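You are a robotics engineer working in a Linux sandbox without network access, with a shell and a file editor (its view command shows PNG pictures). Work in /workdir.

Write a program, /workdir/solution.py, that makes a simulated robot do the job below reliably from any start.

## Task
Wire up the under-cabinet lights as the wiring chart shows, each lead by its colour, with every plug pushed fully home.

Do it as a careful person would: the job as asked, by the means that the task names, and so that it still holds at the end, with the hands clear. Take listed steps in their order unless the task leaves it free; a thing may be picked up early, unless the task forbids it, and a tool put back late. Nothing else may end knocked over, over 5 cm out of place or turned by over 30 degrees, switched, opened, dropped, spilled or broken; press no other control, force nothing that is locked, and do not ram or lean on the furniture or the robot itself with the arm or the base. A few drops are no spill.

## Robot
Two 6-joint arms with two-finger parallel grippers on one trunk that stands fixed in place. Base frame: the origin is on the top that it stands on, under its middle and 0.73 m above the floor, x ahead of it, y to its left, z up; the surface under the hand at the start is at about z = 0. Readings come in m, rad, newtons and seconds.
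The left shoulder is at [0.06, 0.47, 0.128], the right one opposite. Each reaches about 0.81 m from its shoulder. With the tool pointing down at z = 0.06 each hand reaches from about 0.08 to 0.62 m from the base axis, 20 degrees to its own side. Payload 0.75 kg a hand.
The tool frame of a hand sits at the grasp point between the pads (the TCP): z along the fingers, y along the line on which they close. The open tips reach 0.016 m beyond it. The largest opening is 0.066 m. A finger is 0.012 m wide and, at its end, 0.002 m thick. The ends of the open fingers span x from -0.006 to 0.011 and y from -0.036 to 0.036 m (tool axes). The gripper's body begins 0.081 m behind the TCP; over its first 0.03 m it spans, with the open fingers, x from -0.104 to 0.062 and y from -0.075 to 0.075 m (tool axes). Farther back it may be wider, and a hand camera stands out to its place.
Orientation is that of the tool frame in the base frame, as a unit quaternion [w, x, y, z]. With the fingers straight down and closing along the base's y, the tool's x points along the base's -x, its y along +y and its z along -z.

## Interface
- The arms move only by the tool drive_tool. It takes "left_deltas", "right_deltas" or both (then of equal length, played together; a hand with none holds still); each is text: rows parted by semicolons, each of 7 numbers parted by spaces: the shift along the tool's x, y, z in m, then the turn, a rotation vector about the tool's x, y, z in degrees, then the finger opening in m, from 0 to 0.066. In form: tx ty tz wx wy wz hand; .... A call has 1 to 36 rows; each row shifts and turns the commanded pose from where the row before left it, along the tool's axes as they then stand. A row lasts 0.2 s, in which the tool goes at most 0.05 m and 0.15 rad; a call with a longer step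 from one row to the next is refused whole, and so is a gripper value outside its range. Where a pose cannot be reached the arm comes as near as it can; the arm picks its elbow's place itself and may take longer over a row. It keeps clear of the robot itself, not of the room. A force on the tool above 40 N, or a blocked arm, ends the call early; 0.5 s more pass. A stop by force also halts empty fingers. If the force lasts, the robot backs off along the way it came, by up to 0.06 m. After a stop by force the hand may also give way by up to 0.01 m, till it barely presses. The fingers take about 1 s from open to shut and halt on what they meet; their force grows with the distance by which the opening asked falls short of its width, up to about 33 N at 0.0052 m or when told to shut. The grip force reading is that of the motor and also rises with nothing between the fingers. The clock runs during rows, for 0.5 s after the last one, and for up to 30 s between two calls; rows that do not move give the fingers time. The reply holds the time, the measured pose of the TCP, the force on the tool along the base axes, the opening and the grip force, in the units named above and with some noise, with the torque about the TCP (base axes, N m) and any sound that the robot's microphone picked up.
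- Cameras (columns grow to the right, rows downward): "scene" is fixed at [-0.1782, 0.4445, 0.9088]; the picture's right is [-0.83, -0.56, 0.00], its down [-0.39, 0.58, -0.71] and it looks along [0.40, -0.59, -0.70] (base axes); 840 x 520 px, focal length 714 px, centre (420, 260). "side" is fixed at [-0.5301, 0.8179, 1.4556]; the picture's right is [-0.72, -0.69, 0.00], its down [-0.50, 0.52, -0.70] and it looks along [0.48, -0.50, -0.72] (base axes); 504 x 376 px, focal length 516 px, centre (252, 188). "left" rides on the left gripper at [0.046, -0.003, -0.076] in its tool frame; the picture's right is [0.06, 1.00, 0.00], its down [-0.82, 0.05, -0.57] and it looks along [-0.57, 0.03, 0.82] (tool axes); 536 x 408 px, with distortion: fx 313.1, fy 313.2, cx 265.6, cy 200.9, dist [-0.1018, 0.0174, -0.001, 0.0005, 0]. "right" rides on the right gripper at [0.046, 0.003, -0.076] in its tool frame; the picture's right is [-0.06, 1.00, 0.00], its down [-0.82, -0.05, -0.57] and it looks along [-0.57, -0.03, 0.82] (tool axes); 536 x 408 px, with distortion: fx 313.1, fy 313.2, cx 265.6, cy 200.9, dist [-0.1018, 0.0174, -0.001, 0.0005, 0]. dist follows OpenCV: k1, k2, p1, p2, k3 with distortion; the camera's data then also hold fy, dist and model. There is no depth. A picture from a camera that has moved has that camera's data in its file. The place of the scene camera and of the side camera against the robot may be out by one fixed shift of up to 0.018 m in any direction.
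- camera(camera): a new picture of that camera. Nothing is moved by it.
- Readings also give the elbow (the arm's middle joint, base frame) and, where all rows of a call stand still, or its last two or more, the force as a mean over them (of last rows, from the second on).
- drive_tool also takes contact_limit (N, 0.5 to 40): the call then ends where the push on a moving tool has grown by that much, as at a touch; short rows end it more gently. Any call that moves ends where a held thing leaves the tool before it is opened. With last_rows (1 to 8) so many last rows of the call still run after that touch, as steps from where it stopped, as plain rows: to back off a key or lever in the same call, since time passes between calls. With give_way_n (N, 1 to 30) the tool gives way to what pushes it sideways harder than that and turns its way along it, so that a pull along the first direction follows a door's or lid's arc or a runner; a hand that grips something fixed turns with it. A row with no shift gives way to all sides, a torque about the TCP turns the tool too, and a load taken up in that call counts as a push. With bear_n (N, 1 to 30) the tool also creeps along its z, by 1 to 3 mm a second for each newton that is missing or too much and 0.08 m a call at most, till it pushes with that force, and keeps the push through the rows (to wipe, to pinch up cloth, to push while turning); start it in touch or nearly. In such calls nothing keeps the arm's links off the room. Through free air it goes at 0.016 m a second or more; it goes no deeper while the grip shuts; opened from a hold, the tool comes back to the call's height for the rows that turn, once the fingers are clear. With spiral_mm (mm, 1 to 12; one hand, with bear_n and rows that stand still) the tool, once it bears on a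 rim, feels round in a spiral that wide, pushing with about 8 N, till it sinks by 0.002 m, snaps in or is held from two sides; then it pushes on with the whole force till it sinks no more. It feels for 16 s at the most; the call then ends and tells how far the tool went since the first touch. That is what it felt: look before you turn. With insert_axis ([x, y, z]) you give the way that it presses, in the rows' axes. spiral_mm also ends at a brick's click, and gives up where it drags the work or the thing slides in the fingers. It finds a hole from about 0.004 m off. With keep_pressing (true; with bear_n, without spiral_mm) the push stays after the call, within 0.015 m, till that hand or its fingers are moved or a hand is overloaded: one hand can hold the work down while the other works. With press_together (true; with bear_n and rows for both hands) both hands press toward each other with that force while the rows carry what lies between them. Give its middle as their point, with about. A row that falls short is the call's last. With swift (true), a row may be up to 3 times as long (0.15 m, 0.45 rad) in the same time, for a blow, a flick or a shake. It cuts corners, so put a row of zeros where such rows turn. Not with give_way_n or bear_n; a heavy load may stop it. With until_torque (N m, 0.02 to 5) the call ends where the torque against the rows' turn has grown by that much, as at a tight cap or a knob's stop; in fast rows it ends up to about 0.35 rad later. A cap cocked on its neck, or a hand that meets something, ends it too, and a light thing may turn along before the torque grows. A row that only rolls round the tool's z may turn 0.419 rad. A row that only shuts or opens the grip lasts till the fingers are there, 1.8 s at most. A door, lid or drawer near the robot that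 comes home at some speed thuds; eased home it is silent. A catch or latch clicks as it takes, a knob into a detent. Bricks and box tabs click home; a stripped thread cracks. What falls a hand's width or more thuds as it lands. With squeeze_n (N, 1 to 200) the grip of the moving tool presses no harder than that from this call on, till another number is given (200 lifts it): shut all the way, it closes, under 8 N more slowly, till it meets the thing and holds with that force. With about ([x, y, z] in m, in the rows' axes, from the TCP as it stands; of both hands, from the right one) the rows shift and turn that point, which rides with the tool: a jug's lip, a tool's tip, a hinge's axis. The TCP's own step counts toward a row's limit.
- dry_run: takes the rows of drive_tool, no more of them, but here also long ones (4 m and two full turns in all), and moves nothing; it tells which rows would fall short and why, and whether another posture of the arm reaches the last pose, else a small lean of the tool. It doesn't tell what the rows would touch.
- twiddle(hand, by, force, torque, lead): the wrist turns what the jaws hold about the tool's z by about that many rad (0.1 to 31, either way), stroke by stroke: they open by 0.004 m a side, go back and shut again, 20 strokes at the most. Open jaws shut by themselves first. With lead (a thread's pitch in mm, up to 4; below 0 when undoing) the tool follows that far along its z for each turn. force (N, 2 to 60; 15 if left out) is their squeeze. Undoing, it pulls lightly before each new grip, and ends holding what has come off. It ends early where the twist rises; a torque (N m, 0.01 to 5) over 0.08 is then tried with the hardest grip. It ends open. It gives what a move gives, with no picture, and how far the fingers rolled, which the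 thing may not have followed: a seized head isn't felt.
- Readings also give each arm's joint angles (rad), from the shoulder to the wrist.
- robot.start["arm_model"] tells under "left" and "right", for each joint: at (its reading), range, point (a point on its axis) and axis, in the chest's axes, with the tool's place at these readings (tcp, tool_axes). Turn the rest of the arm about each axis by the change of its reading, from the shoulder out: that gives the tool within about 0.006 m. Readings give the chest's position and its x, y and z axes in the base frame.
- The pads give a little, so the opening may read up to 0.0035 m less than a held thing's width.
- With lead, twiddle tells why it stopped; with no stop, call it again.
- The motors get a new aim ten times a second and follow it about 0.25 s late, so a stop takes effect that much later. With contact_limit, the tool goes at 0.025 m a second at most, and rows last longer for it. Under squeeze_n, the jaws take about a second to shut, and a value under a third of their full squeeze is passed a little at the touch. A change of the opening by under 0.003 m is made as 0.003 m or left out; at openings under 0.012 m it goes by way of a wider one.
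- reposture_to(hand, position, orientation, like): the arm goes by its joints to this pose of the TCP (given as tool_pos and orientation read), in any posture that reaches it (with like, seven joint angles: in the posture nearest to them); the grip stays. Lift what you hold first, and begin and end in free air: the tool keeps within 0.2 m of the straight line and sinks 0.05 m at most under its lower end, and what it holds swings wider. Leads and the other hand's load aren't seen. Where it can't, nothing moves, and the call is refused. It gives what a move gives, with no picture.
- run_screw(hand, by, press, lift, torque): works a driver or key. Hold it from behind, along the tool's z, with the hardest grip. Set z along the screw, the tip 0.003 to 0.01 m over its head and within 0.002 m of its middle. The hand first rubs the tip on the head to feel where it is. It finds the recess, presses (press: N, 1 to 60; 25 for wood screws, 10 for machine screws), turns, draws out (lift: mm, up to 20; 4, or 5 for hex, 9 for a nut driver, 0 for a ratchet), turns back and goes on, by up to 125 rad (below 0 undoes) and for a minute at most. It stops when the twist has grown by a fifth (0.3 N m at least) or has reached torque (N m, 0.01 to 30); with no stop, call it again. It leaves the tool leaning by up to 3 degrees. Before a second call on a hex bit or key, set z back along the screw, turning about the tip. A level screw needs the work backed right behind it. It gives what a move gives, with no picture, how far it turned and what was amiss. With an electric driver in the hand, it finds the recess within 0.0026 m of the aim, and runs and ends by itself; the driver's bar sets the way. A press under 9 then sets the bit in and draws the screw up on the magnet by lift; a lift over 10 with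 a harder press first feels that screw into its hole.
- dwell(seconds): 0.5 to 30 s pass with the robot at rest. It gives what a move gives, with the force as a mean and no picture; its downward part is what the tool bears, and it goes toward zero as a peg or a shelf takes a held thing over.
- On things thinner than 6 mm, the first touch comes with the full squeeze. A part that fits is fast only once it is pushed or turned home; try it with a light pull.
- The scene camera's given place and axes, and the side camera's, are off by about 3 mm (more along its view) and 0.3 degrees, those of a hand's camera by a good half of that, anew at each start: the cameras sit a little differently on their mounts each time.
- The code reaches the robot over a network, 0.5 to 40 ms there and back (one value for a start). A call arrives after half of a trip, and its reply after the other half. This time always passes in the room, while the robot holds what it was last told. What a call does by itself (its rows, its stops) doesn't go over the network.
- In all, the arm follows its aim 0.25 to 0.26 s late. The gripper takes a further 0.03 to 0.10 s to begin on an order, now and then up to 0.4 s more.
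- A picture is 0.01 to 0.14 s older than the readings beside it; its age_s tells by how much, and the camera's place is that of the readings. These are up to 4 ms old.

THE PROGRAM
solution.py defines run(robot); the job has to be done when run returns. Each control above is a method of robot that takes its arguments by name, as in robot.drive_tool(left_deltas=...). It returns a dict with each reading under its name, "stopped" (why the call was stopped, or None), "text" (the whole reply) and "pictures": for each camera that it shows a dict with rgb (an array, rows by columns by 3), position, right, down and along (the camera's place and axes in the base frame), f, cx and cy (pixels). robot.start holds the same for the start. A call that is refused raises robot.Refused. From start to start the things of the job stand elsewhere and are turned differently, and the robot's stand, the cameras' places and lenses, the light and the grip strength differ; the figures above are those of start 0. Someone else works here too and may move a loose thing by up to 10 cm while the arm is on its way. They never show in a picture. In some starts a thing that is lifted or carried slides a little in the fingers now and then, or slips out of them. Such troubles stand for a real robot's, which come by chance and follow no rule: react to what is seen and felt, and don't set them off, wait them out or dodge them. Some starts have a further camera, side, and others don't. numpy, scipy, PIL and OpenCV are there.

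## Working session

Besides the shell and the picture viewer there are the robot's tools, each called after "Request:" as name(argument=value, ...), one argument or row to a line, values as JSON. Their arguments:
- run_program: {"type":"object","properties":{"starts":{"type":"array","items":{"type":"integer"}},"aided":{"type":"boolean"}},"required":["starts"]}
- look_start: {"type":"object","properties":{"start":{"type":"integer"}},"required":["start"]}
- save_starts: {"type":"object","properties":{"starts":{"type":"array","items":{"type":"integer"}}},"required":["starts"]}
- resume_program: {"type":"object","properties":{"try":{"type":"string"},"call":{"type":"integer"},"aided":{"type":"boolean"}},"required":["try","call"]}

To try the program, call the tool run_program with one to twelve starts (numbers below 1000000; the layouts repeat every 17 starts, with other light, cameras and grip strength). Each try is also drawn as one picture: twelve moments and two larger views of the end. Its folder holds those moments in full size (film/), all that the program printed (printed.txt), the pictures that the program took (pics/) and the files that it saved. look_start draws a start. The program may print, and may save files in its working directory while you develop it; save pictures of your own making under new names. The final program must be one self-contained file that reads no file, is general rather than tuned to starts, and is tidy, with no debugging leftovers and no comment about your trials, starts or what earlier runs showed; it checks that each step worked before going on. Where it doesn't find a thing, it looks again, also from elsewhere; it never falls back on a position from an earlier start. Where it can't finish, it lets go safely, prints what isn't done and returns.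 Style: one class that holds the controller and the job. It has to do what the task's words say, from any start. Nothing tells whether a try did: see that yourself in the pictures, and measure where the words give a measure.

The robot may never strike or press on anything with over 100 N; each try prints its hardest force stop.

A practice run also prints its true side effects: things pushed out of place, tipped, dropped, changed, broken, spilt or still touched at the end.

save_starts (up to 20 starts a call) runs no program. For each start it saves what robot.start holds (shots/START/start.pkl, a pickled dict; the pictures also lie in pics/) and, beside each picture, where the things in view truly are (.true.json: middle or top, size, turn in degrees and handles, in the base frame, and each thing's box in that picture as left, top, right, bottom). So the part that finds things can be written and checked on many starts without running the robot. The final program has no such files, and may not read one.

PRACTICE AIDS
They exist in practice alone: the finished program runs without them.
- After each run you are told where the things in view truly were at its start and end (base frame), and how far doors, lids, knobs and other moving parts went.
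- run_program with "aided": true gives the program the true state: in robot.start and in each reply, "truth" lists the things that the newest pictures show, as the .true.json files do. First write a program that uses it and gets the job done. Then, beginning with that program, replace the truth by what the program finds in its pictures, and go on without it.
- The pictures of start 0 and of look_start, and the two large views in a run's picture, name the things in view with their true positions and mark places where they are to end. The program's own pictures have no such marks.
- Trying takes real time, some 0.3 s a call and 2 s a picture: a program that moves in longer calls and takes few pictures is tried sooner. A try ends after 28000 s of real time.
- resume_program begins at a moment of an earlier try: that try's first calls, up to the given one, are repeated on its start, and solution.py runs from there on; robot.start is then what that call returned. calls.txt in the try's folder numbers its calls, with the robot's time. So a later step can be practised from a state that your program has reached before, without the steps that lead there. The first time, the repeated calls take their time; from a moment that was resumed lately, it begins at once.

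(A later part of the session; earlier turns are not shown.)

```bash
cd /workdir; cat src/a_geom.py; cat build.py; cat src/z_run.py; cat dev/full.py
```

```text
"""Wire up the under-cabinet lights: five leads, ten plugs, each pushed fully home.

All places are kept in the rail's frame: x runs into the sockets from the devices' front
faces, y along the rail to the robot's left, z up from the table.  A plug's frame has its
origin in the middle of the plug's body and x toward the pin.
"""
from itertools import product
from types import SimpleNamespace as Record

import cv2
import numpy as np
from scipy import ndimage
from scipy.spatial.transform import Rotation

# The wiring chart: lead colour -> its two sockets, the left one first.
CHART = {
    "black": ("supply out", "dimmer in"),
    "white": ("dimmer out", "splitter in"),
    "red": ("splitter A", "range light"),
    "blue": ("splitter B", "sink light"),
    "yellow": ("splitter C", "pantry light"),
}
LEAD_FOR = {socket: colour for colour, sockets in CHART.items() for socket in sockets}
# The length of each lead, between the middles of its plugs.
LEAD_LENGTH = {"black": 0.258, "white": 0.258, "red": 0.382, "blue": 0.382, "yellow": 0.382}

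# The rail and its devices: (low corner, high corner, edge radius, colour).
WOOD, TABLE = (140, 110, 62), (125, 128, 132)
DARK, GREY, WHITE = (22, 22, 24), (95, 100, 110), (200, 200, 200)
RAIL_PARTS = [
    ((-0.0008, -0.3284, 0.0014), (0.0793, 0.3658, 0.0118), 0.0003, WOOD),
    ((0.0, 0.2347, 0.0118), (0.0605, 0.3496, 0.0481), 0.0046, DARK),
    ((0.0, 0.1419, 0.0118), (0.0556, 0.2221, 0.0472), 0.0046, GREY),
    ((0.0, -0.0424, 0.0118), (0.0509, 0.1226, 0.0461), 0.0046, DARK),
    ((0.0, -0.1273, 0.012), (0.0691, -0.0587, 0.0467), 0.0046, WHITE),
    ((0.0, -0.2193, 0.012), (0.0691, -0.1507, 0.0467), 0.0046, WHITE),
    ((0.0, -0.3113, 0.012), (0.0691, -0.2427, 0.0467), 0.0046, WHITE),
]
RAIL = Record(**{key: np.array(values, float)
                 for key, values in zip(("lo", "hi", "radius", "colour"), zip(*RAIL_PARTS))})
SOCKET_HEIGHT, HOLE_RADIUS, RING_RADIUS = 0.026, 0.00325, 0.004
SOCKETS = {name: np.array([0.0, y, SOCKET_HEIGHT]) for name, y in {
    "supply out": 0.277, "dimmer in": 0.202, "dimmer out": 0.162,
    "splitter in": 0.100, "splitter A": 0.060, "splitter B": 0.020, "splitter C": -0.020,
    "sink light": -0.093, "range light": -0.185, "pantry light": -0.277}.items()}

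# A plug: a square body, the pin ahead of it and a conical strain relief behind it.
HALF_LENGTH, HALF_WIDTH, PIN_LENGTH = 0.013, 0.006, 0.010
BODY = Record(lo=-np.array([[0.0134, 0.00595, 0.00595]]), hi=np.array([[0.0133, 0.00595, 0.00595]]),
              radius=np.array([0.0015]))
RELIEF = ((-0.013, 0.00445), (-0.023, 0.00297))
CREASE = np.array([(-0.0134, y, 0.0046) for y in np.linspace(-0.004, 0.004, 8)])
TIP = np.array([HALF_LENGTH + PIN_LENGTH, 0.0, 0.0])
PLUG_PARTS = [np.array([signs * (BODY.hi[0] - 0.0008 * (1 - axis))
                        for signs in product((1, -1), repeat=3) for axis in np.eye(3)])]
PLUG_PARTS += [np.array([(x, r * np.cos(a), r * np.sin(a)) for x, r in ends for a in np.arange(12) * np.pi / 6])
               for ends in (RELIEF, ((-0.023, 0.0018), (-0.038, 0.0018)), ((0.013, 0.0028), (0.023, 0.0028)))]
# The mix of R, G and B in which a lead stands out.
HUES = {"red": (1, -0.5, -0.5), "blue": (-1, 0, 1), "yellow": (0.5, 0.5, -1),
        "white": (0.1, 0.3, 0.6), "black": (-0.34, -0.33, -0.33)}

# The outline of a finger as the hand's camera sees it (tool axes, y from the pad outward).
FINGER = np.array([[0.0157, 0.0264, -0.027], [0.0085, 0.0027, 0.016], [0.0085, 0, 0.016], [-0.0012, 0, 0.016],
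                   [-0.025, 0.006, -0.055], [-0.033, 0.008, -0.075], [-0.033, 0.09, -0.075],
                   [0.0157, 0.09, -0.027]])
PAD_MIDDLE, FINGER_HEEL, FINGER_END = 0.0037, 0.0085, 0.016
OPEN, NARROW = 0.066, 0.024
JOINTS = [0, 1, 3, 4, 5, 6]
# How stiff the joints are, in N m per rad, and how far friction makes them trail their commands.
STIFFNESS = np.array([65.0, 265.0, 260.0, 60.0, 240.0, 45.0])
FRICTION = np.array([0.0035, 0.013, 0.0065, 0.0035, 0.0035, 0.0035])

# Boxes that the hand keeps clear of: the chart, the bench on the right, the plumbing parts on the left.
SURROUNDINGS = [((0.095, -0.4, 0.0), (0.3, 0.4, 0.18)), ((-0.22, -0.9, 0.0), (0.5, -0.362, 0.175)),
                ((-0.24, 0.435, 0.0), (-0.075, 1.0, 0.105)), ((-0.24, 0.44, 0.0), (0.3, 1.0, 0.06)),
                ((-0.24, 0.53, 0.0), (0.3, 1.0, 0.105))]


# ---------------------------------------------------------------- poses and kinematics

def pose(rotation=np.eye(3), place=(0, 0, 0)):
    matrix = np.eye(4)
    matrix[:3, :3], matrix[:3, 3] = rotation, place
    return matrix


def turn(axes, angles):
    return Rotation.from_euler(axes, angles, degrees=True).as_matrix()


def nearest_rotation(columns):
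    left, _, right = np.linalg.svd(np.column_stack(columns))
    return left @ right


def inv(matrix):
    return pose(matrix[:3, :3].T, -matrix[:3, :3].T @ matrix[:3, 3])


def twist(vector):
    return pose(cv2.Rodrigues(np.array(vector[3:6], float))[0], vector[:3])


def untwist(matrix):
    return np.r_[matrix[:3, 3], Rotation.from_matrix(matrix[:3, :3]).as_rotvec()]


def apply(matrix, points):
    return np.asarray(points) @ matrix[:3, :3].T + matrix[:3, 3]


def shifted(matrix, by):
    return pose(place=by) @ matrix


def swung(matrix, pivot, rotation):
    """A pose turned about a point by a rotation vector."""
    return twist(np.r_[pivot, rotation]) @ shifted(matrix, -pivot)


def unit(vectors):
    return vectors / (np.linalg.norm(vectors, axis=-1, keepdims=True) + 1e-12)


def heading(matrix):
    """Where a frame's x axis points on the table, in degrees."""
    return np.degrees(np.arctan2(matrix[1, 0], matrix[0, 0]))


def tool_pose(place, yaw=0.0, tilt=0.0):
    """Fingers down, leaning forward by tilt, the whole turned by yaw."""
    return pose(turn("ZY", [yaw, -tilt]) @ np.diag([-1.0, 1.0, -1.0]), place)


def make_chain(model, chest):
    points = np.array(model["point"])[JOINTS] + chest
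    chain = Record(at=np.array(model["at"])[JOINTS], range=np.array(model["range"])[JOINTS],
                   axes=unit(np.array(model["axis"])[JOINTS]), points=points,
                   tool=pose(nearest_rotation(model["tool_axes"]), np.array(model["tcp"]) + chest),
                   shoulder=points[1], wrist=points[4])
    chain.upper = np.linalg.norm(points[2] - points[1])
    chain.fore = np.linalg.norm(points[4] - points[2])
    chain.wrist_in_tool = apply(inv(chain.tool), chain.wrist)
    straight = forward(chain, chain.at * [1, 1, 1, 0, 0, 0])
    chain.roll_signs = np.sign([chain.axes[3] @ straight[:3, 2], chain.axes[5] @ chain.tool[:3, 2]])
    return chain


def forward(chain, joints):
    total = np.eye(4)
    for axis, point, angle in zip(chain.axes, chain.points, joints - chain.at):
        rotation = cv2.Rodrigues(axis * angle)[0]
        total = total @ pose(rotation, point - rotation @ point)
    return total @ chain.tool


def arm_angles(chain, wrist):
    """Azimuth, upper arm's fall and elbow's bend that put the wrist at that place."""
    offset = wrist - chain.shoulder
    span = np.linalg.norm(offset)
    bend = (span ** 2 - chain.upper ** 2 - chain.fore ** 2) / (2 * chain.upper * chain.fore)
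    rise = (span ** 2 + chain.upper ** 2 - chain.fore ** 2) / (2 * chain.upper * span)
    return np.array([np.arctan2(offset[1], offset[0]) * np.sign(chain.axes[0, 2]),
                     -np.arcsin(offset[2] / span) - np.arccos(np.clip(rise, -1, 1)),
                     np.arccos(np.clip(bend, -1, 1))])


def backward(chain, tool):
    """The joint angles for a tool pose, with the elbow up and the wrist bent down."""
    joints = ideal_backward(chain, tool)
    return 2 * joints - ideal_backward(chain, forward(chain, joints))


def ideal_backward(chain, tool):
    joints = np.zeros(6)
    joints[:3] = (chain.at[:3] + arm_angles(chain, apply(tool, chain.wrist_in_tool))
                  - arm_angles(chain, chain.wrist))
    rest = forward(chain, joints)[:3, :3].T @ tool[:3, :3]
    joints[3] = chain.roll_signs[0] * np.arctan2(rest[1, 2], rest[0, 2])
    joints[4] = np.arccos(np.clip(rest[2, 2], -1, 1))
    joints[5] = chain.roll_signs[1] * np.arctan2(rest[2, 1], -rest[2, 0])
    return joints


def jacobian(function, at, step=1e-5):
    value = function(at)
    return np.column_stack([(function(at + step * e) - value) / step for e in np.eye(len(at))])


def grasp(tilt, along, clearance):
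    """The hand's pose in a lying plug's frame, with the finger ends that far over the table."""
    sin, cos = np.sin(np.radians(tilt)), np.cos(np.radians(tilt))
    height = clearance - HALF_WIDTH + FINGER_END * cos + max(FINGER_HEEL * sin, FINGER[3, 0] * sin)
    return tool_pose((along + PAD_MIDDLE / cos - height * sin / cos, 0, height), 0, tilt)


def lying(x, y, yaw):
    return pose(turn("z", yaw), (x, y, HALF_WIDTH))


def upright(plug):
    """A plug's pose without its roll, which the fingers take out as they close."""
    return pose(turn("ZY", [heading(plug), -np.degrees(np.arcsin(plug[2, 0]))]), plug[:3, 3])


def seated(socket, depth=PIN_LENGTH):
    """A plug's pose with its pin that deep in a socket."""
    return pose(place=SOCKETS[socket] - TIP + [depth, 0, 0])


def in_loop(place, colour, margin):
    """Is a place on the table within that margin of where a lead hangs once it is plugged in?"""
    left, right = (SOCKETS[socket][1] for socket in CHART[colour])
    depth = 0.036 + np.sqrt((LEAD_LENGTH[colour] / 2 - 0.023) ** 2 - ((left - right) / 2) ** 2)
    return place[0] > -depth - margin and right - margin < place[1] < left + margin


def apart(a, b):
    return np.linalg.norm(a[:2, 3] - b[:2, 3])


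def withdrawn(tool, by):
    return tool @ pose(place=(0, 0, -by))


def hand_points(opening):
    """Points on the fingers and on the gripper's body."""
    fingers = [(x, side * (opening / 2 + y), FINGER_END - rise)
               for rise in np.arange(0, 0.06, 0.004) for side in (1, -1)
               for x in np.linspace(FINGER[3, 0] - 0.335 * rise, FINGER_HEEL + 0.17 * rise, 4)
               for y in np.linspace(0, min(0.0027 + 0.55 * rise, 0.028), 3)]
    bar = product(np.linspace(-0.03, 0.03, 4), np.linspace(-0.075, 0.075, 11), (-0.081, -0.111))
    spine = product(np.linspace(-0.11, 0.065, 11), (-0.025, 0, 0.025), (-0.081, -0.111))
    camera = product((0.035, 0.065), (-0.02, 0.02), (-0.068,))
    return np.array([*fingers, *bar, *spine, *camera])


HAND = hand_points(NARROW)


def plug_box(socket):
    return SOCKETS[socket] + [(-0.036, -HALF_WIDTH, -HALF_WIDTH), (0, HALF_WIDTH, HALF_WIDTH)]


def gap_to(points, boxes):
    """How near the points come to the boxes."""
    low, high = np.moveaxis(np.array(boxes), 1, 0)
    return np.maximum(low - points[:, None], points[:, None] - high).max(2).min()
import sys,glob
s=''.join(open(f).read() for f in sorted(glob.glob('src/[a-y]_*.py')))
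if len(sys.argv)>1: s+=open('dev/logger.py').read()+open(sys.argv[1]).read()
else: s+=open('src/z_run.py').read()
open('solution.py','w').write(s); compile(s,'solution.py','exec')


def run(robot):
    Wiring(robot).run()

import functools, traceback, os, re
FITS=[]; PF=[]; VIEWS=open('views.pkl','wb')
_fit=fit; _fit_plug=fit_plug
def fit(*a,**k):
    r=_fit(*a,**k); FITS.append(r); del FITS[:-5]; return r
def fit_plug(*a,**k):
    r=_fit_plug(*a,**k); PF.append(r); return r
def mm(v): return '['+' '.join('%.1f'%(x*1e3) for x in v)+']'
def dg(v): return '['+' '.join('%.1f'%x for x in np.degrees(v))+']'
def ps(P): return '(%.0f,%.0f,%.0f)'%(P[0,3]*1e3,P[1,3]*1e3,heading(P))
def fs(f): return '%s %s sh %.2f sup %.0f'%(mm(f.state[:3]),dg(f.state[3:]),f.share,f.support)
def wrap(name,before=None,after=None):
    f=getattr(Wiring,name)
    @functools.wraps(f)
    def g(s,*a,**k):
        if before: before(s,*a,**k)
        try: o=f(s,*a,**k)
        except RuntimeError as e:
            if not hasattr(e,'said'): say(s.robot.n,'TROUBLE in',name,e); e.said=1
            raise
        if after: after(s,o,*a,**k)
        return o
    setattr(Wiring,name,g)
def a_look(s,v,arm):
    x=FITS[-1]; t=''
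    if arm.held:
        t=' held '+' | '.join(fs(h) for h in PF)
        if getattr(s,'sock',None): t+=' tip '+mm(s.tip(arm,s.sock))+' ang '+dg(untwist(s.tool(arm)@arm.held.pose)[3:])
    del PF[:]
    say(s.robot.n,'  look',arm.name[0],int(v.located),'sh %.2f sup %.0f sur %.1f so %d'%(x.share,x.support,x.surprise,(x.rows[:,7]>10).sum()//2)+t)
    pickle.dump((s.robot.n,Record(pose=v.pose,mount=s.mount(arm),tool=s.tool(arm),base=s.base(arm.state),filled=set(s.filled),gap=arm.gap,arm=arm.name,held=arm.held and Record(**vars(arm.held)),sock=getattr(s,'sock',None))),VIEWS); VIEWS.flush()
wrap('look',lambda s,a:PF.clear(),a_look)
def a_move(s,o,arm,*T,**k):
    say(s.robot.n,'  move',arm.name[0],'to',mm(T[-1][:3,3]),'err',mm((s.tool(arm)-T[-1])[:3,3]),'F',arm.force,'gap %.4f'%arm.gap,'sag',mm(arm.sag))
wrap('move',after=a_move)
def a_follow(s,o,arm,*a,**k):
    if getattr(s,'hauling',0): say(s.robot.n,'  haul',mm(s.tool(arm)[:3,3]),'lag',mm(backward(arm.chain,arm.command)-arm.joints),'F',arm.force,'gap %.4f'%arm.gap)
wrap('follow',after=a_follow)
wrap('haul',lambda s,*a:setattr(s,'hauling',1),lambda s,o,*a:(setattr(s,'hauling',0),o or say(s.robot.n,'SNAG')))
def a_drive(s,o,arm,*a,**k):
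    if getattr(s,'pushing',None) and arm.held: say(s.robot.n,'  push',o or '','tip',mm(s.tip(arm,s.sock)),'ang',dg(untwist(s.tool(arm)@arm.held.pose)[3:]),'cmd',mm((arm.command-arm.read)[:3,3]),'F',arm.force,'gap %.4f'%arm.gap)
wrap('drive',after=a_drive)
wrap('push',lambda s,*a:setattr(s,'pushing',1),lambda s,o,*a:(setattr(s,'pushing',0),say(s.robot.n,'PUSHED',a[1],a[1] in s.home)))
def mosaic(s,tag):
    t=s.table; im=np.full(t.taken.shape+(3,),128,np.float32); im[~np.isfinite(t.distance)]=90
    for c,rgb in dict(red=(0,0,255),blue=(255,0,0),yellow=(0,255,255),white=(255,255,255),black=(0,0,0)).items():
        a=t.leads[c][...,None]; im=im*(1-a)+a*np.array(rgb)
    im=np.ascontiguousarray(im.clip(0,255).astype(np.uint8))
    for p in s.loose:
        a,b=cells(apply(p.pose,[(0,0,0),(0.03,0,0)])).round().astype(int); cv2.line(im,tuple(a.tolist()),tuple(b.tolist()),(0,255,0),1)
    cv2.imwrite('map_%04d_%s.png'%(s.robot.n,tag),im[::-1,::-1])
wrap('survey',after=lambda s,o:(mosaic(s,'s'),say(s.robot.n,'SURVEY',' '.join('%s%s%.2f'%(p.colour[:3],ps(p.pose),p.score) for p in sorted(s.loose,key=lambda p:p.colour)))))
wrap('choose',after=lambda s,o:(setattr(s,'sock',None),o[0] and say(s.robot.n,'CHOOSE',o[0].colour,ps(o[0].pose),o[1])))
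def ws(w): return 'none' if w.cost==np.inf else '%s tilt %.0f %s cost %.1f crowd %.1f'%(w.arm.name,np.degrees(np.arcsin(w.hold[0,2])),mm(w.hold[:3,3]),w.cost,w.crowding)
wrap('way_to_socket',after=lambda s,w,plug,*a:say(s.robot.n,'PLAN',plug.colour,ps(plug.pose),ws(w),' '.join('%.0f/%.0f'%(100*a,100*b) for a,b in plug.clutter.values())))
wrap('way_to_draw',after=lambda s,w,plugs,cable,ideal:(mosaic(s,'d'),say(s.robot.n,'DRAW',plugs[0].colour,ps(plugs[0].pose),'cable %d ideal %.0f'%(23+4*len(cable),ideal*1e3),*((mm(w.start[:3,3]),'->',mm(w.end[:3,3]),ws(w)) if w else ('TROUBLE impossible',)))))
wrap('restate_command',after=lambda s,o,a:say(s.robot.n,'RESYNC'))
wrap('measure_lying',after=lambda s,o,arm,plug,first:say(s.robot.n,'  lying',ps(plug.pose),'z %.1f'%(plug.pose[2,3]*1e3),' | '.join(fs(h) for h in PF)))
wrap('check_socket',after=lambda s,o,arm,sock:say(s.robot.n,'DEPTH',sock,(lambda f:'%.1f sh %.2f sup %.0f'%(10+f.state[0]*1e3,f.share,f.support))(PF[-1]),'home' if sock in s.home else 'SHORT' if sock in s.filled else 'EMPTY'))
wrap('plug_in',lambda s,arm,sock,*a:setattr(s,'sock',sock))
wrap('press_home',lambda s,sock:(setattr(s,'sock',sock),say(s.robot.n,'PRESS',sock)))
def dump(s):
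    s.hauling=s.pushing=0
    pickle.dump({k:v for k,v in vars(s).items() if k not in('robot','now','table')},open('state_%d.pkl'%s.robot.n,'wb'))
wrap('next_step',dump)
wrap('hidden_plug',after=lambda s,o:say(s.robot.n,'HIDDEN',o.colour,ps(o.pose)))
for n in ('pinch_cable','wire_one','pick','look_closely','draw_clear','let_go','next_step'): wrap(n)
def run(robot):
    r=Logger(robot); t=time.process_time()
    number=int(re.findall(r'start(\d+)',os.getcwd())[-1])
    if os.path.exists('/workdir/dev/variant.py') or 'variant' in globals(): globals().get('variant',lambda n:None)(number)
    w=Wiring(r)
    try: w.run()
    except Exception: say(traceback.format_exc()); print(traceback.format_exc()[-200:])
    r.camera(camera='scene')
    say('END',len(w.home),len(w.filled),'calls',r.n,'clock',w.now['clock'],'cpu %.0f'%(time.process_time()-t))
```

```bash
cd /workdir; cat src/b_vision.py
```

```text
# ---------------------------------------------------------------- pictures

def make_view(picture):
    rgb = picture["rgb"].astype(np.float32)
    return Record(rgb=rgb, hidden=np.zeros(rgb.shape[:2], np.float32),
                  focal=np.array([picture["f"], picture.get("fy", picture["f"])]),
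                  centre=np.array([picture["cx"], picture["cy"]]),
                  dist=np.array(picture.get("dist", np.zeros(5)), float),
                  given=pose(nearest_rotation([picture[k] for k in ("right", "down", "along")]),
                             picture["position"]))


def project(view, points):
    """Pixels of points given in the camera's frame."""
    flat = np.clip(points[..., :2] / np.maximum(points[..., 2:], 1e-3), -1.6, 1.6)
    x, y = flat[..., 0], flat[..., 1]
    k1, k2, p1, p2, k3 = view.dist
    r = x * x + y * y
    gain = 1 + r * (k1 + r * (k2 + r * k3))
    bent = np.stack([x * gain + 2 * p1 * x * y + p2 * (r + 2 * x * x),
                     y * gain + p1 * (r + 2 * y * y) + 2 * p2 * x * y], -1)
    return bent * view.focal + view.centre


def sample(image, pixels):
    flat = pixels.reshape(-1, 2).astype(np.float32)
    padded = np.concatenate([flat, np.zeros((1024 - len(flat) % 1024, 2), np.float32)])
    values = cv2.remap(image, padded.reshape(-1, 1024, 2), None, cv2.INTER_LINEAR,
                       borderMode=cv2.BORDER_REPLICATE)
    return values.reshape((-1,) + image.shape[2:])[:len(flat)].reshape(pixels.shape[:-1] + image.shape[2:])


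def visible(view, pixels):
    size = np.array(view.hidden.shape[::-1])
    return ((pixels > 1) & (pixels < size - 2)).all(-1) & (sample(view.hidden, pixels) < 0.5)


def disc(radius):
    return cv2.getStructuringElement(cv2.MORPH_ELLIPSE, (2 * radius + 1, 2 * radius + 1))


def finger_mask(view, mount, opening, margin):
    mask = np.zeros(view.hidden.shape, np.uint8)
    for side in (1, -1):
        corners = (FINGER + [0, opening / 2, 0]) * [1, side, 1]
        outline = np.linspace(corners, np.roll(corners, -1, 0), 8, axis=1).reshape(-1, 3)
        cv2.fillPoly(mask, [project(view, apply(inv(mount), outline)).round().astype(np.int32)], 1)
    return cv2.dilate(mask, disc(margin)).astype(np.float32)


def first_hit(solid, eye, points):
    """Which of the solid's boxes the rays through the points meet first; -1 for none."""
    rays = points - eye
    rays = np.where(np.abs(rays) < 1e-9, 1e-9, rays)[:, None]
    near, far = (solid.lo - eye) / rays, (solid.hi - eye) / rays
    enter, leave = np.minimum(near, far).max(2), np.maximum(near, far).min(2)
    depth = np.where((enter < leave) & (enter > 0), enter, np.inf)
    return np.where(np.isfinite(depth.min(1)), depth.argmin(1), -1)


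def contour(solid, eye, step):
    """Points on the outlines of rounded boxes, with their tangents, normals and box numbers."""
    found = []
    for part, (lo, hi, radius) in enumerate(zip(solid.lo, solid.hi, solid.radius)):
        middle, half = (lo + hi) / 2, (hi - lo) / 2
        for axis in range(3):
            tangent = np.eye(3)[axis]
            count = int(2 * (half[axis] - 0.7 * radius - 0.001) / step) + 1
            along = (np.arange(count) - (count - 1) / 2) * step
            for signs in ((1, 1), (1, -1), (-1, 1), (-1, -1)):
                outward = np.roll((0,) + signs, axis)
                if (outward * (eye - middle) > half).sum() != 1:
                    continue
                points = middle + outward * (half - radius) + along[:, None] * tangent
                normals = unit(np.cross(tangent, points - eye))
                normals *= np.sign(normals @ outward)[:, None]
                found.append(np.column_stack([points + radius * normals, np.tile(tangent, (count, 1)),
                                              normals, np.full(count, part)]))
    found = np.concatenate(found)
    return found[:, :3], found[:, 3:6], found[:, 6:9], found[:, 9].astype(int)


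def parabola_peak(before, at, after):
    return np.clip(0.5 * (before - after) / np.minimum(before - 2 * at + after, -1e-9), -1, 1)


def match_edges(view, seen, points, tangents, normals, hues, reach, weight, either=False):
    """Look along each normal for the fall of its hue, or for either a fall or a rise.

    Gives rows of (point, pixel found, direction in the picture, weight); the weight is zero
    where an edge that should be in view was not found."""
    local = apply(seen, points)
    pixels = project(view, local)
    along = project(view, apply(seen, points + 1e-3 * tangents)) - pixels
    usable = (np.linalg.norm(along, axis=1) > 0.25) & (local[:, 2] > 0.04)
    along = unit(along)
    across = along[:, ::-1] * [-1, 1]
    outward = project(view, apply(seen, points + 1e-3 * normals)) - pixels
    across *= np.sign((across * outward).sum(1))[:, None]
    steps = np.arange(-reach - 3, reach + 3.1, 0.5)
    lines = pixels[:, None] + across[:, None] * steps[:, None]
    usable &= visible(view, lines[:, 2:-2:2]).all(1)
    colours = sum(sample(view.rgb, lines + side * along[:, None]) for side in (-1.5, 0, 1.5)) / 3
    profile = (colours * hues[:, None]).sum(2)
    fall = -2 * ndimage.gaussian_filter1d(profile, 1.5, axis=1, order=1)[:, 5:-5]
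    steps = steps[5:-5]
    row = np.arange(len(points))
    merit = fall
    if either:
        fall = np.abs(fall)
        merit = np.minimum(fall, 8) + 0.1 * fall
    best = (merit * (1 - 0.4 * (steps / reach) ** 2))[:, 1:-1].argmax(1) + 1
    before, at, after = (fall[row, best + k] for k in (-1, 0, 1))
    good = (at > 2.5) & (at >= 0.97 * np.maximum(before, after))
    offsets = steps[best] + 0.5 * parabola_peak(before, at, after)
    weights = weight * good * np.clip(at / 15, 0, 1)
    return np.column_stack([points, pixels + offsets[:, None] * across, across, weights])[usable]


def correlate(patch, weight, model):
    """The normalised correlation with the model over the unhidden part, at each offset."""
    def total(image, kernel):
        return cv2.matchTemplate(image, kernel, cv2.TM_CCORR)

    patch, model, ones = weight * (patch - patch.mean()), model - model.mean(), np.ones_like(model)
    count = total(weight, ones) + 1e-3
    a, b = total(patch, ones), total(weight, model)
    spreads = (total(patch * patch, ones) - a * a / count) * (total(weight, model * model) - b * b / count)
    score = (total(patch, model) - a * b / count) / np.sqrt(np.maximum(spreads, 1.0))
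    return score, count / model.size


def match_socket(view, seen, centre, reach):
    """The pixel of an empty socket's middle, or None."""
    pixel = project(view, apply(seen, centre))
    per_mm = project(view, apply(seen, centre + 1e-3 * np.eye(3)[1:])) - pixel
    coarsest = np.linalg.svd(per_mm)[1][1]
    if coarsest < 0.55 or np.abs(pixel - view.centre).max() > view.centre[0]:
        return None
    cell, half = 0.00025, 22
    slack = int(reach / coarsest * 1e-3 / cell) + 3
    y, z = np.meshgrid(*[np.arange(-half - slack, half + slack + 1) * cell] * 2)
    pixels = project(view, apply(seen, centre + np.stack([0 * y, y, z], -1)))
    radius = np.hypot(y, z)[slack:-slack, slack:-slack]
    face = RAIL.colour[first_hit(RAIL, centre - [0.1, 0, 0], centre[None])[0]].mean()
    model = np.where(radius < HOLE_RADIUS, 8, np.where(radius < RING_RADIUS, 140, face))
    blur = 0.8e-3 / cell / np.linalg.norm(per_mm, axis=1)[::-1]
    model = ndimage.gaussian_filter(model.astype(np.float32), blur, mode="nearest")
    score, shown = correlate(sample(view.rgb, pixels).mean(2), visible(view, pixels).astype(np.float32), model)
    score[shown < 0.35] = 0
    row, column = np.add(np.unravel_index(score[1:-1, 1:-1].argmax(), (2 * slack - 1,) * 2), 1)
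    if score[row, column] < 0.8 or score[row - 1:row + 2, column - 1:column + 2].min() <= 0:
        return None
    offset = np.array([0, column - slack + parabola_peak(*score[row, column - 1:column + 2]),
                       row - slack + parabola_peak(*score[row - 1:row + 2, column])]) * cell
    return project(view, apply(seen, centre + offset))


def match_rail(view, seen, reach, empty):
    """Matches for the outlines of the rail and its devices, and for the empty sockets."""
    eye = inv(seen)[:3, 3]
    points, tangents, normals, parts = contour(RAIL, eye, 0.005)
    behind = first_hit(RAIL, eye, points + 0.002 * normals)
    contrast = RAIL.colour[parts] - np.vstack([RAIL.colour, TABLE])[behind]
    keep = ((first_hit(RAIL, eye, points - 0.001 * normals) == parts)
            & (first_hit(RAIL, eye, points + 0.004 * normals) == behind)
            & (np.linalg.norm(contrast, axis=1) > 50)
            & ~((behind < 0) & (RAIL.colour[parts, 2] > 90)))
    rows = [match_edges(view, seen, points[keep], tangents[keep], normals[keep],
                        unit(contrast[keep]), min(reach, 8), 0.8 if reach < 8 else 0.05)]
    for name in empty:
        pixel = match_socket(view, seen, SOCKETS[name], reach + 1)
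        if pixel is not None:
            rows.append([np.r_[SOCKETS[name], pixel, direction, 15.0] for direction in np.eye(2)])
    return np.concatenate(rows)


def match_plug(view, seen, reach, colour):
    """Matches for the outline of a plug's body and strain relief, and for the top of its rear face."""
    eye = inv(seen)[:3, 3]
    points, tangents, normals, _ = contour(BODY, eye, 0.0012)
    relief = plug_outlines(view, seen)[1]
    pixels = project(view, apply(seen, points))
    keep = np.array([cv2.pointPolygonTest(relief, tuple(p), True) < -2 for p in pixels])
    parts = [(points[keep], tangents[keep], normals[keep])]
    (x0, r0), (x1, r1) = RELIEF
    share = np.linspace(0.1, 0.9, 7)[:, None]
    for side in (1, -1):
        normal = side * unit(np.cross([1, 0, 0], eye))
        points = (x0 + share * (x1 - x0)) * np.array([1, 0, 0]) + (r0 + share * (r1 - r0)) * normal
        points = points[first_hit(BODY, eye, points + 0.001 * normal) < 0]
        tangent = unit(np.array([x1 - x0, 0, 0]) + (r1 - r0) * normal)
        parts.append((points, np.tile(tangent, (len(points), 1)), np.tile(normal, (len(points), 1))))
    points, tangents, normals = (np.concatenate(column) for column in zip(*parts))
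    rows = match_edges(view, seen, points, tangents, normals, np.tile(HUES[colour], (len(points), 1)), reach, 2.0,
                       either=colour == "black")
    if unit(eye - CREASE[0])[0] > -0.3:
        return rows
    tangents, normals, hues = np.tile([[(0, 1, 0)], [(0, 0, -1)], [(0.6, 0.6, 0.6)]], (1, len(CREASE), 1))
    return np.concatenate([rows, match_edges(view, seen, CREASE, tangents, normals, hues, reach, 2.0)])


def match_fingers(view, seen, reach, opening):
    """Matches for the edges of both fingers near their ends."""
    parts = []
    for first, last, normal, share in ((1, 0, (1, 0, 0), np.linspace(0.03, 0.6, 16)),
                                       (2, 3, (0, -1, 0), np.linspace(0.15, 0.85, 6)),
                                       (3, 4, (0, -1, 0), np.linspace(0.03, 0.55, 14))):
        edge = FINGER[last] - FINGER[first]
        points = FINGER[first] + [0, opening / 2, 0] + share[:, None] * edge
        parts += [np.stack(np.broadcast_arrays(points, unit(edge), normal)) * [1, side, 1] for side in (1, -1)]
    points, tangents, normals = np.concatenate(parts, axis=1)
    return match_edges(view, seen, points, tangents, normals, np.tile(HUES["black"], (len(points), 1)), reach, 1.0)


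def plug_outlines(view, seen):
    """The convex outlines in the picture of a plug's body, strain relief, cable end and pin."""
    return [cv2.convexHull(project(view, apply(seen, part)).astype(np.float32)) for part in PLUG_PARTS]


def hide_plug(view, seen, margin):
    mask = np.zeros(view.hidden.shape, np.uint8)
    for outline in plug_outlines(view, seen):
        cv2.fillConvexPoly(mask, outline.round().astype(np.int32), 1)
    view.hidden = np.maximum(view.hidden, cv2.dilate(mask, disc(margin)))


def fit(view, model, mean, covariance, matcher, reaches, start=None):
    """Fit a state to a picture, against its prior.

    model(state) is the thing's pose in the camera's frame, and matcher(pose, reach) gives
    the matches near that pose."""
    precision = np.linalg.inv(covariance)
    state = np.array(mean if start is None else start, float)
    for reach in reaches:
        seen = model(state)
        rows = matcher(seen, reach)
        points, pixels, directions, weights = rows[:, :3], rows[:, 3:5], rows[:, 5:7], rows[:, 7]

        def misses(at):
            return ((project(view, apply(at, points)) - pixels) * directions).sum(1)

        slope = (jacobian(lambda v: misses(seen @ twist(v)), np.zeros(6))
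                 @ jacobian(lambda s: untwist(inv(seen) @ model(s)), state))
        for scale in (reach / 2, reach / 4, reach / 6, reach / 8):
            miss = misses(model(state))
            weighted = slope.T * weights / (1 + (miss / max(scale, 0.6)) ** 2)
            information = weighted @ slope + precision
            state = state - np.linalg.solve(information, weighted @ miss + precision @ (state - mean))
    agree = (np.abs(misses(model(state))) < 1.0) & (weights > 0)
    support, surprise = weights[agree].sum(), np.sqrt((state - mean) @ precision @ (state - mean))
    return Record(state=state, covariance=np.linalg.inv(information), share=agree.sum() / max(len(rows), 1), rows=rows, agree=agree,
                  support=support, surprise=surprise, merit=support - surprise ** 2)


def fit_plug(view, seen, colour, spread, reaches, starts=(np.zeros(6),)):
    """Fit a plug near the pose at which the camera should see it: the best fit from any of the starts."""
    fits = [fit(view, lambda state: seen @ twist(state), np.zeros(6), np.diag(spread ** 2),
                lambda at, reach: match_plug(view, at, reach, colour), reaches, start) for start in starts]
    return max(fits, key=lambda each: each.merit)


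def state_for(model, seen, mean, covariance):
    """The likeliest state that gives a pose."""
    state = mean
    for _ in range(3):
        slope = jacobian(lambda s: untwist(inv(seen) @ model(s)), state)
        miss = untwist(inv(seen) @ model(state)) + slope @ (mean - state)
        state = mean - covariance @ slope.T @ np.linalg.solve(slope @ covariance @ slope.T + 1e-8 * np.eye(6), miss)
    return state


def rail_likeness(view, candidates, blur):
    """How well the picture's colours agree with the rail at each of the candidate poses."""
    seen = candidates[len(candidates) // 2]
    ys = np.arange(-0.36, 0.40, 0.008)
    section = ([(x, 0.0) for x in (-0.02, -0.01, 0.02, 0.05)] + [(0.0, z) for z in (0.005, 0.015, 0.035)]
               + [(x, 0.044) for x in (0.008, 0.02, 0.035)])
    points = np.array([(x, y, z) for x, z in section for y in ys])
    parts = first_hit(RAIL, inv(seen)[:3, 3], points)
    local = apply(seen, points)
    keep = ((parts >= 0) | (points[:, 0] < 0)) & (np.abs(local[:, :2]).max(1) < 1.1 * local[:, 2])
    keep = np.random.default_rng(0).permutation(np.flatnonzero(keep))[:400]
    mix = np.array([[0.33, 2.5], [0.33, 0.0], [0.33, -2.5]], np.float32)
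    expected = np.vstack([RAIL.colour, TABLE])[parts[keep]] @ mix
    image = cv2.GaussianBlur(view.rgb, (0, 0), blur) @ mix
    scores = []
    for batch in np.array_split(candidates, len(candidates) // 2000 + 1):
        pixels = project(view, points[keep] @ batch[:, :3, :3].transpose(0, 2, 1) + batch[:, None, :3, 3])
        weight = visible(view, pixels)[..., None]
        count = weight.sum(1, keepdims=True) + 1e-6
        a, b = ((v - (v * weight).sum(1, keepdims=True) / count) * weight
                for v in (sample(image, pixels), expected))
        score = (a * b).sum((1, 2)) / np.sqrt((a * a).sum((1, 2)) * (b * b).sum((1, 2)) + 1e-6)
        scores.append(score * np.minimum(count[:, 0, 0] / (0.5 * len(keep) + 1), 1))
    return np.concatenate(scores)


def search_rail(view, candidates_at, middle, span, counts, blur):
    """A coarse-to-fine grid search for the rail over three numbers."""
    span = np.array(span, float)
    for _ in range(3):
        axes = [m + np.linspace(-s, s, n) for m, s, n in zip(middle, span, counts)]
        grid = np.stack(np.meshgrid(*axes), -1).reshape(-1, 3)
        scores = rail_likeness(view, candidates_at(grid), blur)
        middle = grid[scores.argmax()]
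        span, counts, blur = 3 * span / (np.array(counts) - 1), (7, 7, 7), max(blur / 2, 1)
    return candidates_at(middle[None])[0], scores.max()


def poses(rotations, places):
    matrices = np.tile(np.eye(4), (len(rotations), 1, 1))
    matrices[:, :3, :3], matrices[:, :3, 3] = rotations, places
    return matrices


def find_rail_on_table(view):
    """The rail's pose in the base frame, roughly, from a fixed camera."""
    def candidates_at(grid):
        return inv(view.given) @ poses(turn("z", grid[:, 2:]), grid * [1, 1, 0])

    seen, score = search_rail(view, candidates_at, (0.45, 0.0, 0.0), (0.24, 0.42, 20), (33, 43, 11), 4)
    return view.given @ seen, score


def aim_at_rail(view, seen, span):
    """The rail's pose in a hand's camera, allowing for an error in the camera's aim."""
    def candidates_at(grid):
        return poses(Rotation.from_rotvec(grid, degrees=True).as_matrix(), 0) @ seen

    return search_rail(view, candidates_at, (0, 0, 0), (span,) * 3, (15, 15, 9), 3)
```

```bash
cd /workdir; cat src/b_wtable.py
```

```text
# ---------------------------------------------------------------- the table seen from above

CELL = 0.001
CORNER = np.array([-0.45, -0.42])
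GRID = np.stack(np.meshgrid(CORNER[0] + CELL * np.arange(450), CORNER[1] + CELL * np.arange(920),
                            [HALF_WIDTH], indexing="ij"), -1)[:, :, 0]
# Places along a plug's body for the fingers, the best first.
PLACES = (-0.002, -0.005, 0.001, -0.008, 0.004)
NO_CLUTTER = dict.fromkeys(PLACES, (0, 0))
STRIDE = 0.004
RAIL_SHADOW = np.interp(GRID[..., 0], (-0.016, -0.004), (0, 0.25))


def cells(points):
    """Table points as (column, row) of the map."""
    return ((np.asarray(points)[..., :2] - CORNER) / CELL)[..., ::-1]


def table_map(view):
    """For each cell of the table: is it in view, which lead lies there, is it bare."""
    local = apply(inv(view.pose), GRID)
    pixels = project(view, local)
    eye = view.pose[:3, 3]
    distance = np.linalg.norm(GRID - eye, axis=-1)
    shown = visible(view, pixels) & (np.abs(local[..., :2]).max(-1) < 1.1 * local[..., 2]) & (distance < 2.2 * eye[2])
    rgb = sample(view.rgb, pixels)
    usual = np.median(rgb[shown], axis=0) if shown.any() else np.array(TABLE, np.float32)
    ratio = rgb / usual
    plain = (shown & (np.ptp(ratio, axis=-1) < 0.12) & (np.abs(np.log(ratio.mean(-1) + 0.01)) < 0.3))[..., None]
    weighted = cv2.blur(np.dstack([ratio * plain, plain]).astype(np.float32), (51, 51))
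    ratio /= (weighted[..., :3] + 0.02) / (weighted[..., 3:] + 0.02)
    red, green, blue = np.moveaxis(ratio, -1, 0)
    most, least = ratio.max(-1), ratio.min(-1)
    leads = {"red": ((red - np.maximum(green, blue)) / (most + 0.3) - 0.12) / 0.2,
             "blue": ((blue - np.maximum(red, green - 0.1)) / (most + 0.3) - 0.1) / 0.16,
             "yellow": ((np.minimum(red, green) - blue) / (most + 0.3) - 0.12) / 0.2,
             "white": (least - 1.1) / 0.2,
             "black": np.minimum((0.65 - RAIL_SHADOW - most) / 0.22, (0.22 - most + least) / 0.1)}
    leads = {colour: (np.clip(share, 0, 1) * shown).astype(np.float32) for colour, share in leads.items()}
    bare = shown & (sum(leads.values()) < 0.4) & (most - least < 0.2)
    taken = np.minimum(sum(leads.values()) - leads["black"] * np.clip((most - 0.3) / 0.12, 0, 1), 1)
    return Record(shown=shown, leads=leads, bare=bare, taken=taken.astype(np.float32), eye=eye,
                  distance=np.where(shown, distance, np.inf))


def blank_map():
    blank = np.zeros(GRID.shape[:2], np.float32)
    return Record(leads={colour: blank.copy() for colour in CHART}, taken=blank + 0.03, distance=blank + np.inf)


def merge(known, table):
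    """Enter into the known map what a new one shows from nearer."""
    nearer = table.distance < known.distance
    for old, new in [(known.taken, table.taken), (known.distance, table.distance),
                     *((known.leads[colour], table.leads[colour]) for colour in CHART)]:
        old[nearer] = new[nearer]


def cover(layer, frame, xs, ys):
    """The mean of a layer of the map over a rectangle in a frame."""
    points = np.stack(np.meshgrid(np.linspace(*xs, 18), np.linspace(*ys, 12), [0.0]), -1).reshape(-1, 3)
    return sample(layer, cells(apply(frame, points))).mean()


def plug_shadow(plug, eye, origin, size, parts=3):
    """A plug's shape on the map, in a square of cells, as seen from the eye."""
    shape = np.zeros((size, size), np.uint8)
    for part in PLUG_PARTS[:parts]:
        points = apply(plug, part)
        flat = eye + (points - eye) * (eye[2] - HALF_WIDTH) / (eye[2] - points[:, 2:])
        outline = cv2.convexHull((cells(flat) - origin).astype(np.float32))
        cv2.fillConvexPoly(shape, (8 * outline).round().astype(np.int32), 1, shift=3)
    return shape


def axis_line(plug, first, last, origin, size):
    """A stretch of a plug's axis on the map, as weights that add up to one."""
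    line = np.zeros((size, size), np.float32)
    ends = (cells(apply(plug, [(first, 0, 0), (last, 0, 0)])) - origin).round().astype(int)
    cv2.line(line, *map(tuple, ends.tolist()), 1.0)
    return line / line.sum()


def find_plugs(table, colour):
    """Loose plugs of a colour on the map, as records of pose and score."""
    half, slack, found = 48, 7, []
    others = sum(layer for name, layer in table.leads.items() if name != colour)
    known = table.shown * (1 - 0.7 * np.minimum(others, 1))
    cable = np.maximum(cv2.dilate(table.leads[colour], disc(2)), 0.4 * (1 - known))
    share, known, cable, shown, bare = (np.pad(layer, half + slack).astype(np.float32)
                                        for layer in (table.leads[colour], known, cable, table.shown, table.bare))
    blobs = cv2.GaussianBlur(table.leads[colour], (0, 0), 4) - 0.7 * cv2.GaussianBlur(table.leads[colour], (0, 0), 14)
    for _ in range(8):
        row, column = np.unravel_index(blobs.argmax(), blobs.shape)
        if blobs[row, column] < 0.3:
            break
        window = np.s_[row:row + 2 * (half + slack) + 1, column:column + 2 * (half + slack) + 1]
        frame = (column - half, row - half), 2 * half + 1

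        def attempt(yaw):
            plug = lying(*GRID[row, column, :2], yaw)
            shape = plug_shadow(plug, table.eye, *frame)
            around = cv2.dilate(shape, disc(6))
            way = axis_line(plug, -0.034, -0.021, *frame) - axis_line(plug, 0.023, 0.036, *frame)
            inside, near, area, direction = (
                cv2.matchTemplate(layer[window], np.float32(part), cv2.TM_CCORR)
                for layer, part in ((share, shape), (share, around), (known, shape), (cable, way)))
            overlap = inside / (0.7 * area + 0.3 * shape.sum() + near - inside)
            _, score, _, at = cv2.minMaxLoc(overlap + 0.2 * (direction - 1))
            return score, yaw, at, shape, around

        best = max(map(attempt, range(-180, 180, 15)), key=lambda entry: entry[0])
        score, yaw, (right, down), shape, around = max(map(attempt, best[1] + np.arange(-9, 10, 3)),
                                                       key=lambda entry: entry[0])
        square = np.s_[row + down:row + down + len(shape), column + right:column + right + len(shape)]
        plug = lying(*(GRID[row, column, :2] + CELL * np.array([down - slack, right - slack])), yaw)
        cv2.circle(blobs, (int(column), int(row)), 9, 0, -1)
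        in_view = shown[square][around > shape].mean()
        if score > 0.4 and in_view > 0.6 and bare[square][around > shape].mean() > 0.3 * in_view:
            found.append(Record(colour=colour, pose=plug, score=score * min(in_view + 0.1, 1),
                                clutter=clutter(table, plug, colour)))
        if score > 0.4:
            share[square] *= 1 - shape
            for along in (-0.012, 0.012):
                cv2.circle(blobs, cells(apply(plug, [along, 0, 0])).round().astype(int), 9, 0, -1)
    return found


def clutter(table, plug, colour):
    """For each place along a plug, how much cable lies beside it, and what else is in the fingers' way."""
    own = plug_shadow(plug, table.eye, (0, 0), GRID.shape[1], parts=2)[:len(GRID)]
    others = table.taken * (1 - cv2.dilate(own, disc(2)))
    plugs = cv2.morphologyEx(others, cv2.MORPH_OPEN, disc(3))
    foreign = np.maximum(table.taken - table.leads[colour], 0)

    def beside(layer, along):
        return max(cover(layer, plug, (along - 0.009, along + 0.008), (side * 0.007, side * 0.016)) for side in (1, -1))

    return {along: (beside(others, along),
                    beside(plugs, along) + cover(foreign, plug, (along - 0.014, along + 0.008), (-0.006, 0.006)))
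            for along in PLACES}


def trace_cable(layer, plug, length):
    """Frames along a plug's cable, a stride apart and facing the plug, as far as the map shows it."""
    layer = cv2.GaussianBlur(layer, (0, 0), 1)
    bends = np.radians(np.arange(-40, 41, 5))
    point, angle = apply(plug, [-TIP[0], 0, 0])[:2], np.radians(heading(plug)) + np.pi
    frames, unseen = [], 0
    while TIP[0] + STRIDE * len(frames) < length and unseen < 6:
        rays = np.column_stack([np.cos(angle + bends), np.sin(angle + bends)])
        scores = sample(layer, cells(point + STRIDE * np.arange(1, 4)[:, None, None] * rays)).mean(0) - 0.2 * bends ** 2
        best = scores.argmax() if scores.max() > 0.2 else len(bends) // 2
        unseen = 0 if scores.max() > 0.2 else unseen + 1
        point, angle = point + STRIDE * rays[best], angle + bends[best]
        frames.append(lying(*point, np.degrees(angle) - 180))
    return frames[:len(frames) - unseen]


def cable_end(layer, twin, length):
    """Where a hidden plug must lie: just beyond the point of its cable that is farthest from its twin."""
    distance = np.linalg.norm(GRID[..., :2] - twin[:2, 3], axis=-1)
    thin = cv2.morphologyEx(layer, cv2.MORPH_TOPHAT, disc(5))
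    cable = (cv2.blur(thin, (3, 3)) > 0.5) & (distance < length) & (GRID[..., 0] < -0.035)
    pieces, _ = ndimage.label(cv2.dilate(cable.astype(np.uint8), disc(6)))
    cable &= np.bincount(pieces[cable], minlength=pieces.max() + 1)[pieces] > 70
    if not cable.any():
        return None
    points = GRID[cable, :2]
    end = points[distance[cable].argmax()]
    outward = unit(end - points[np.linalg.norm(points - end, axis=1) < 0.02].mean(0))
    return lying(*(end + TIP[0] * outward), np.degrees(np.arctan2(outward[1], outward[0])))


def best_plugs(plugs, wanted):
    """The likeliest sightings, one for each place and no more of a colour than are wanted."""
    kept = []
    for plug in sorted(plugs, key=lambda plug: -plug.score):
        same = [other for other in kept if other.colour == plug.colour]
        if (plug.score > 0.45 and len(same) < wanted[plug.colour]
                and all(apart(other.pose, plug.pose) > 0.018 for other in same)):
            kept.append(plug)
    return kept
```

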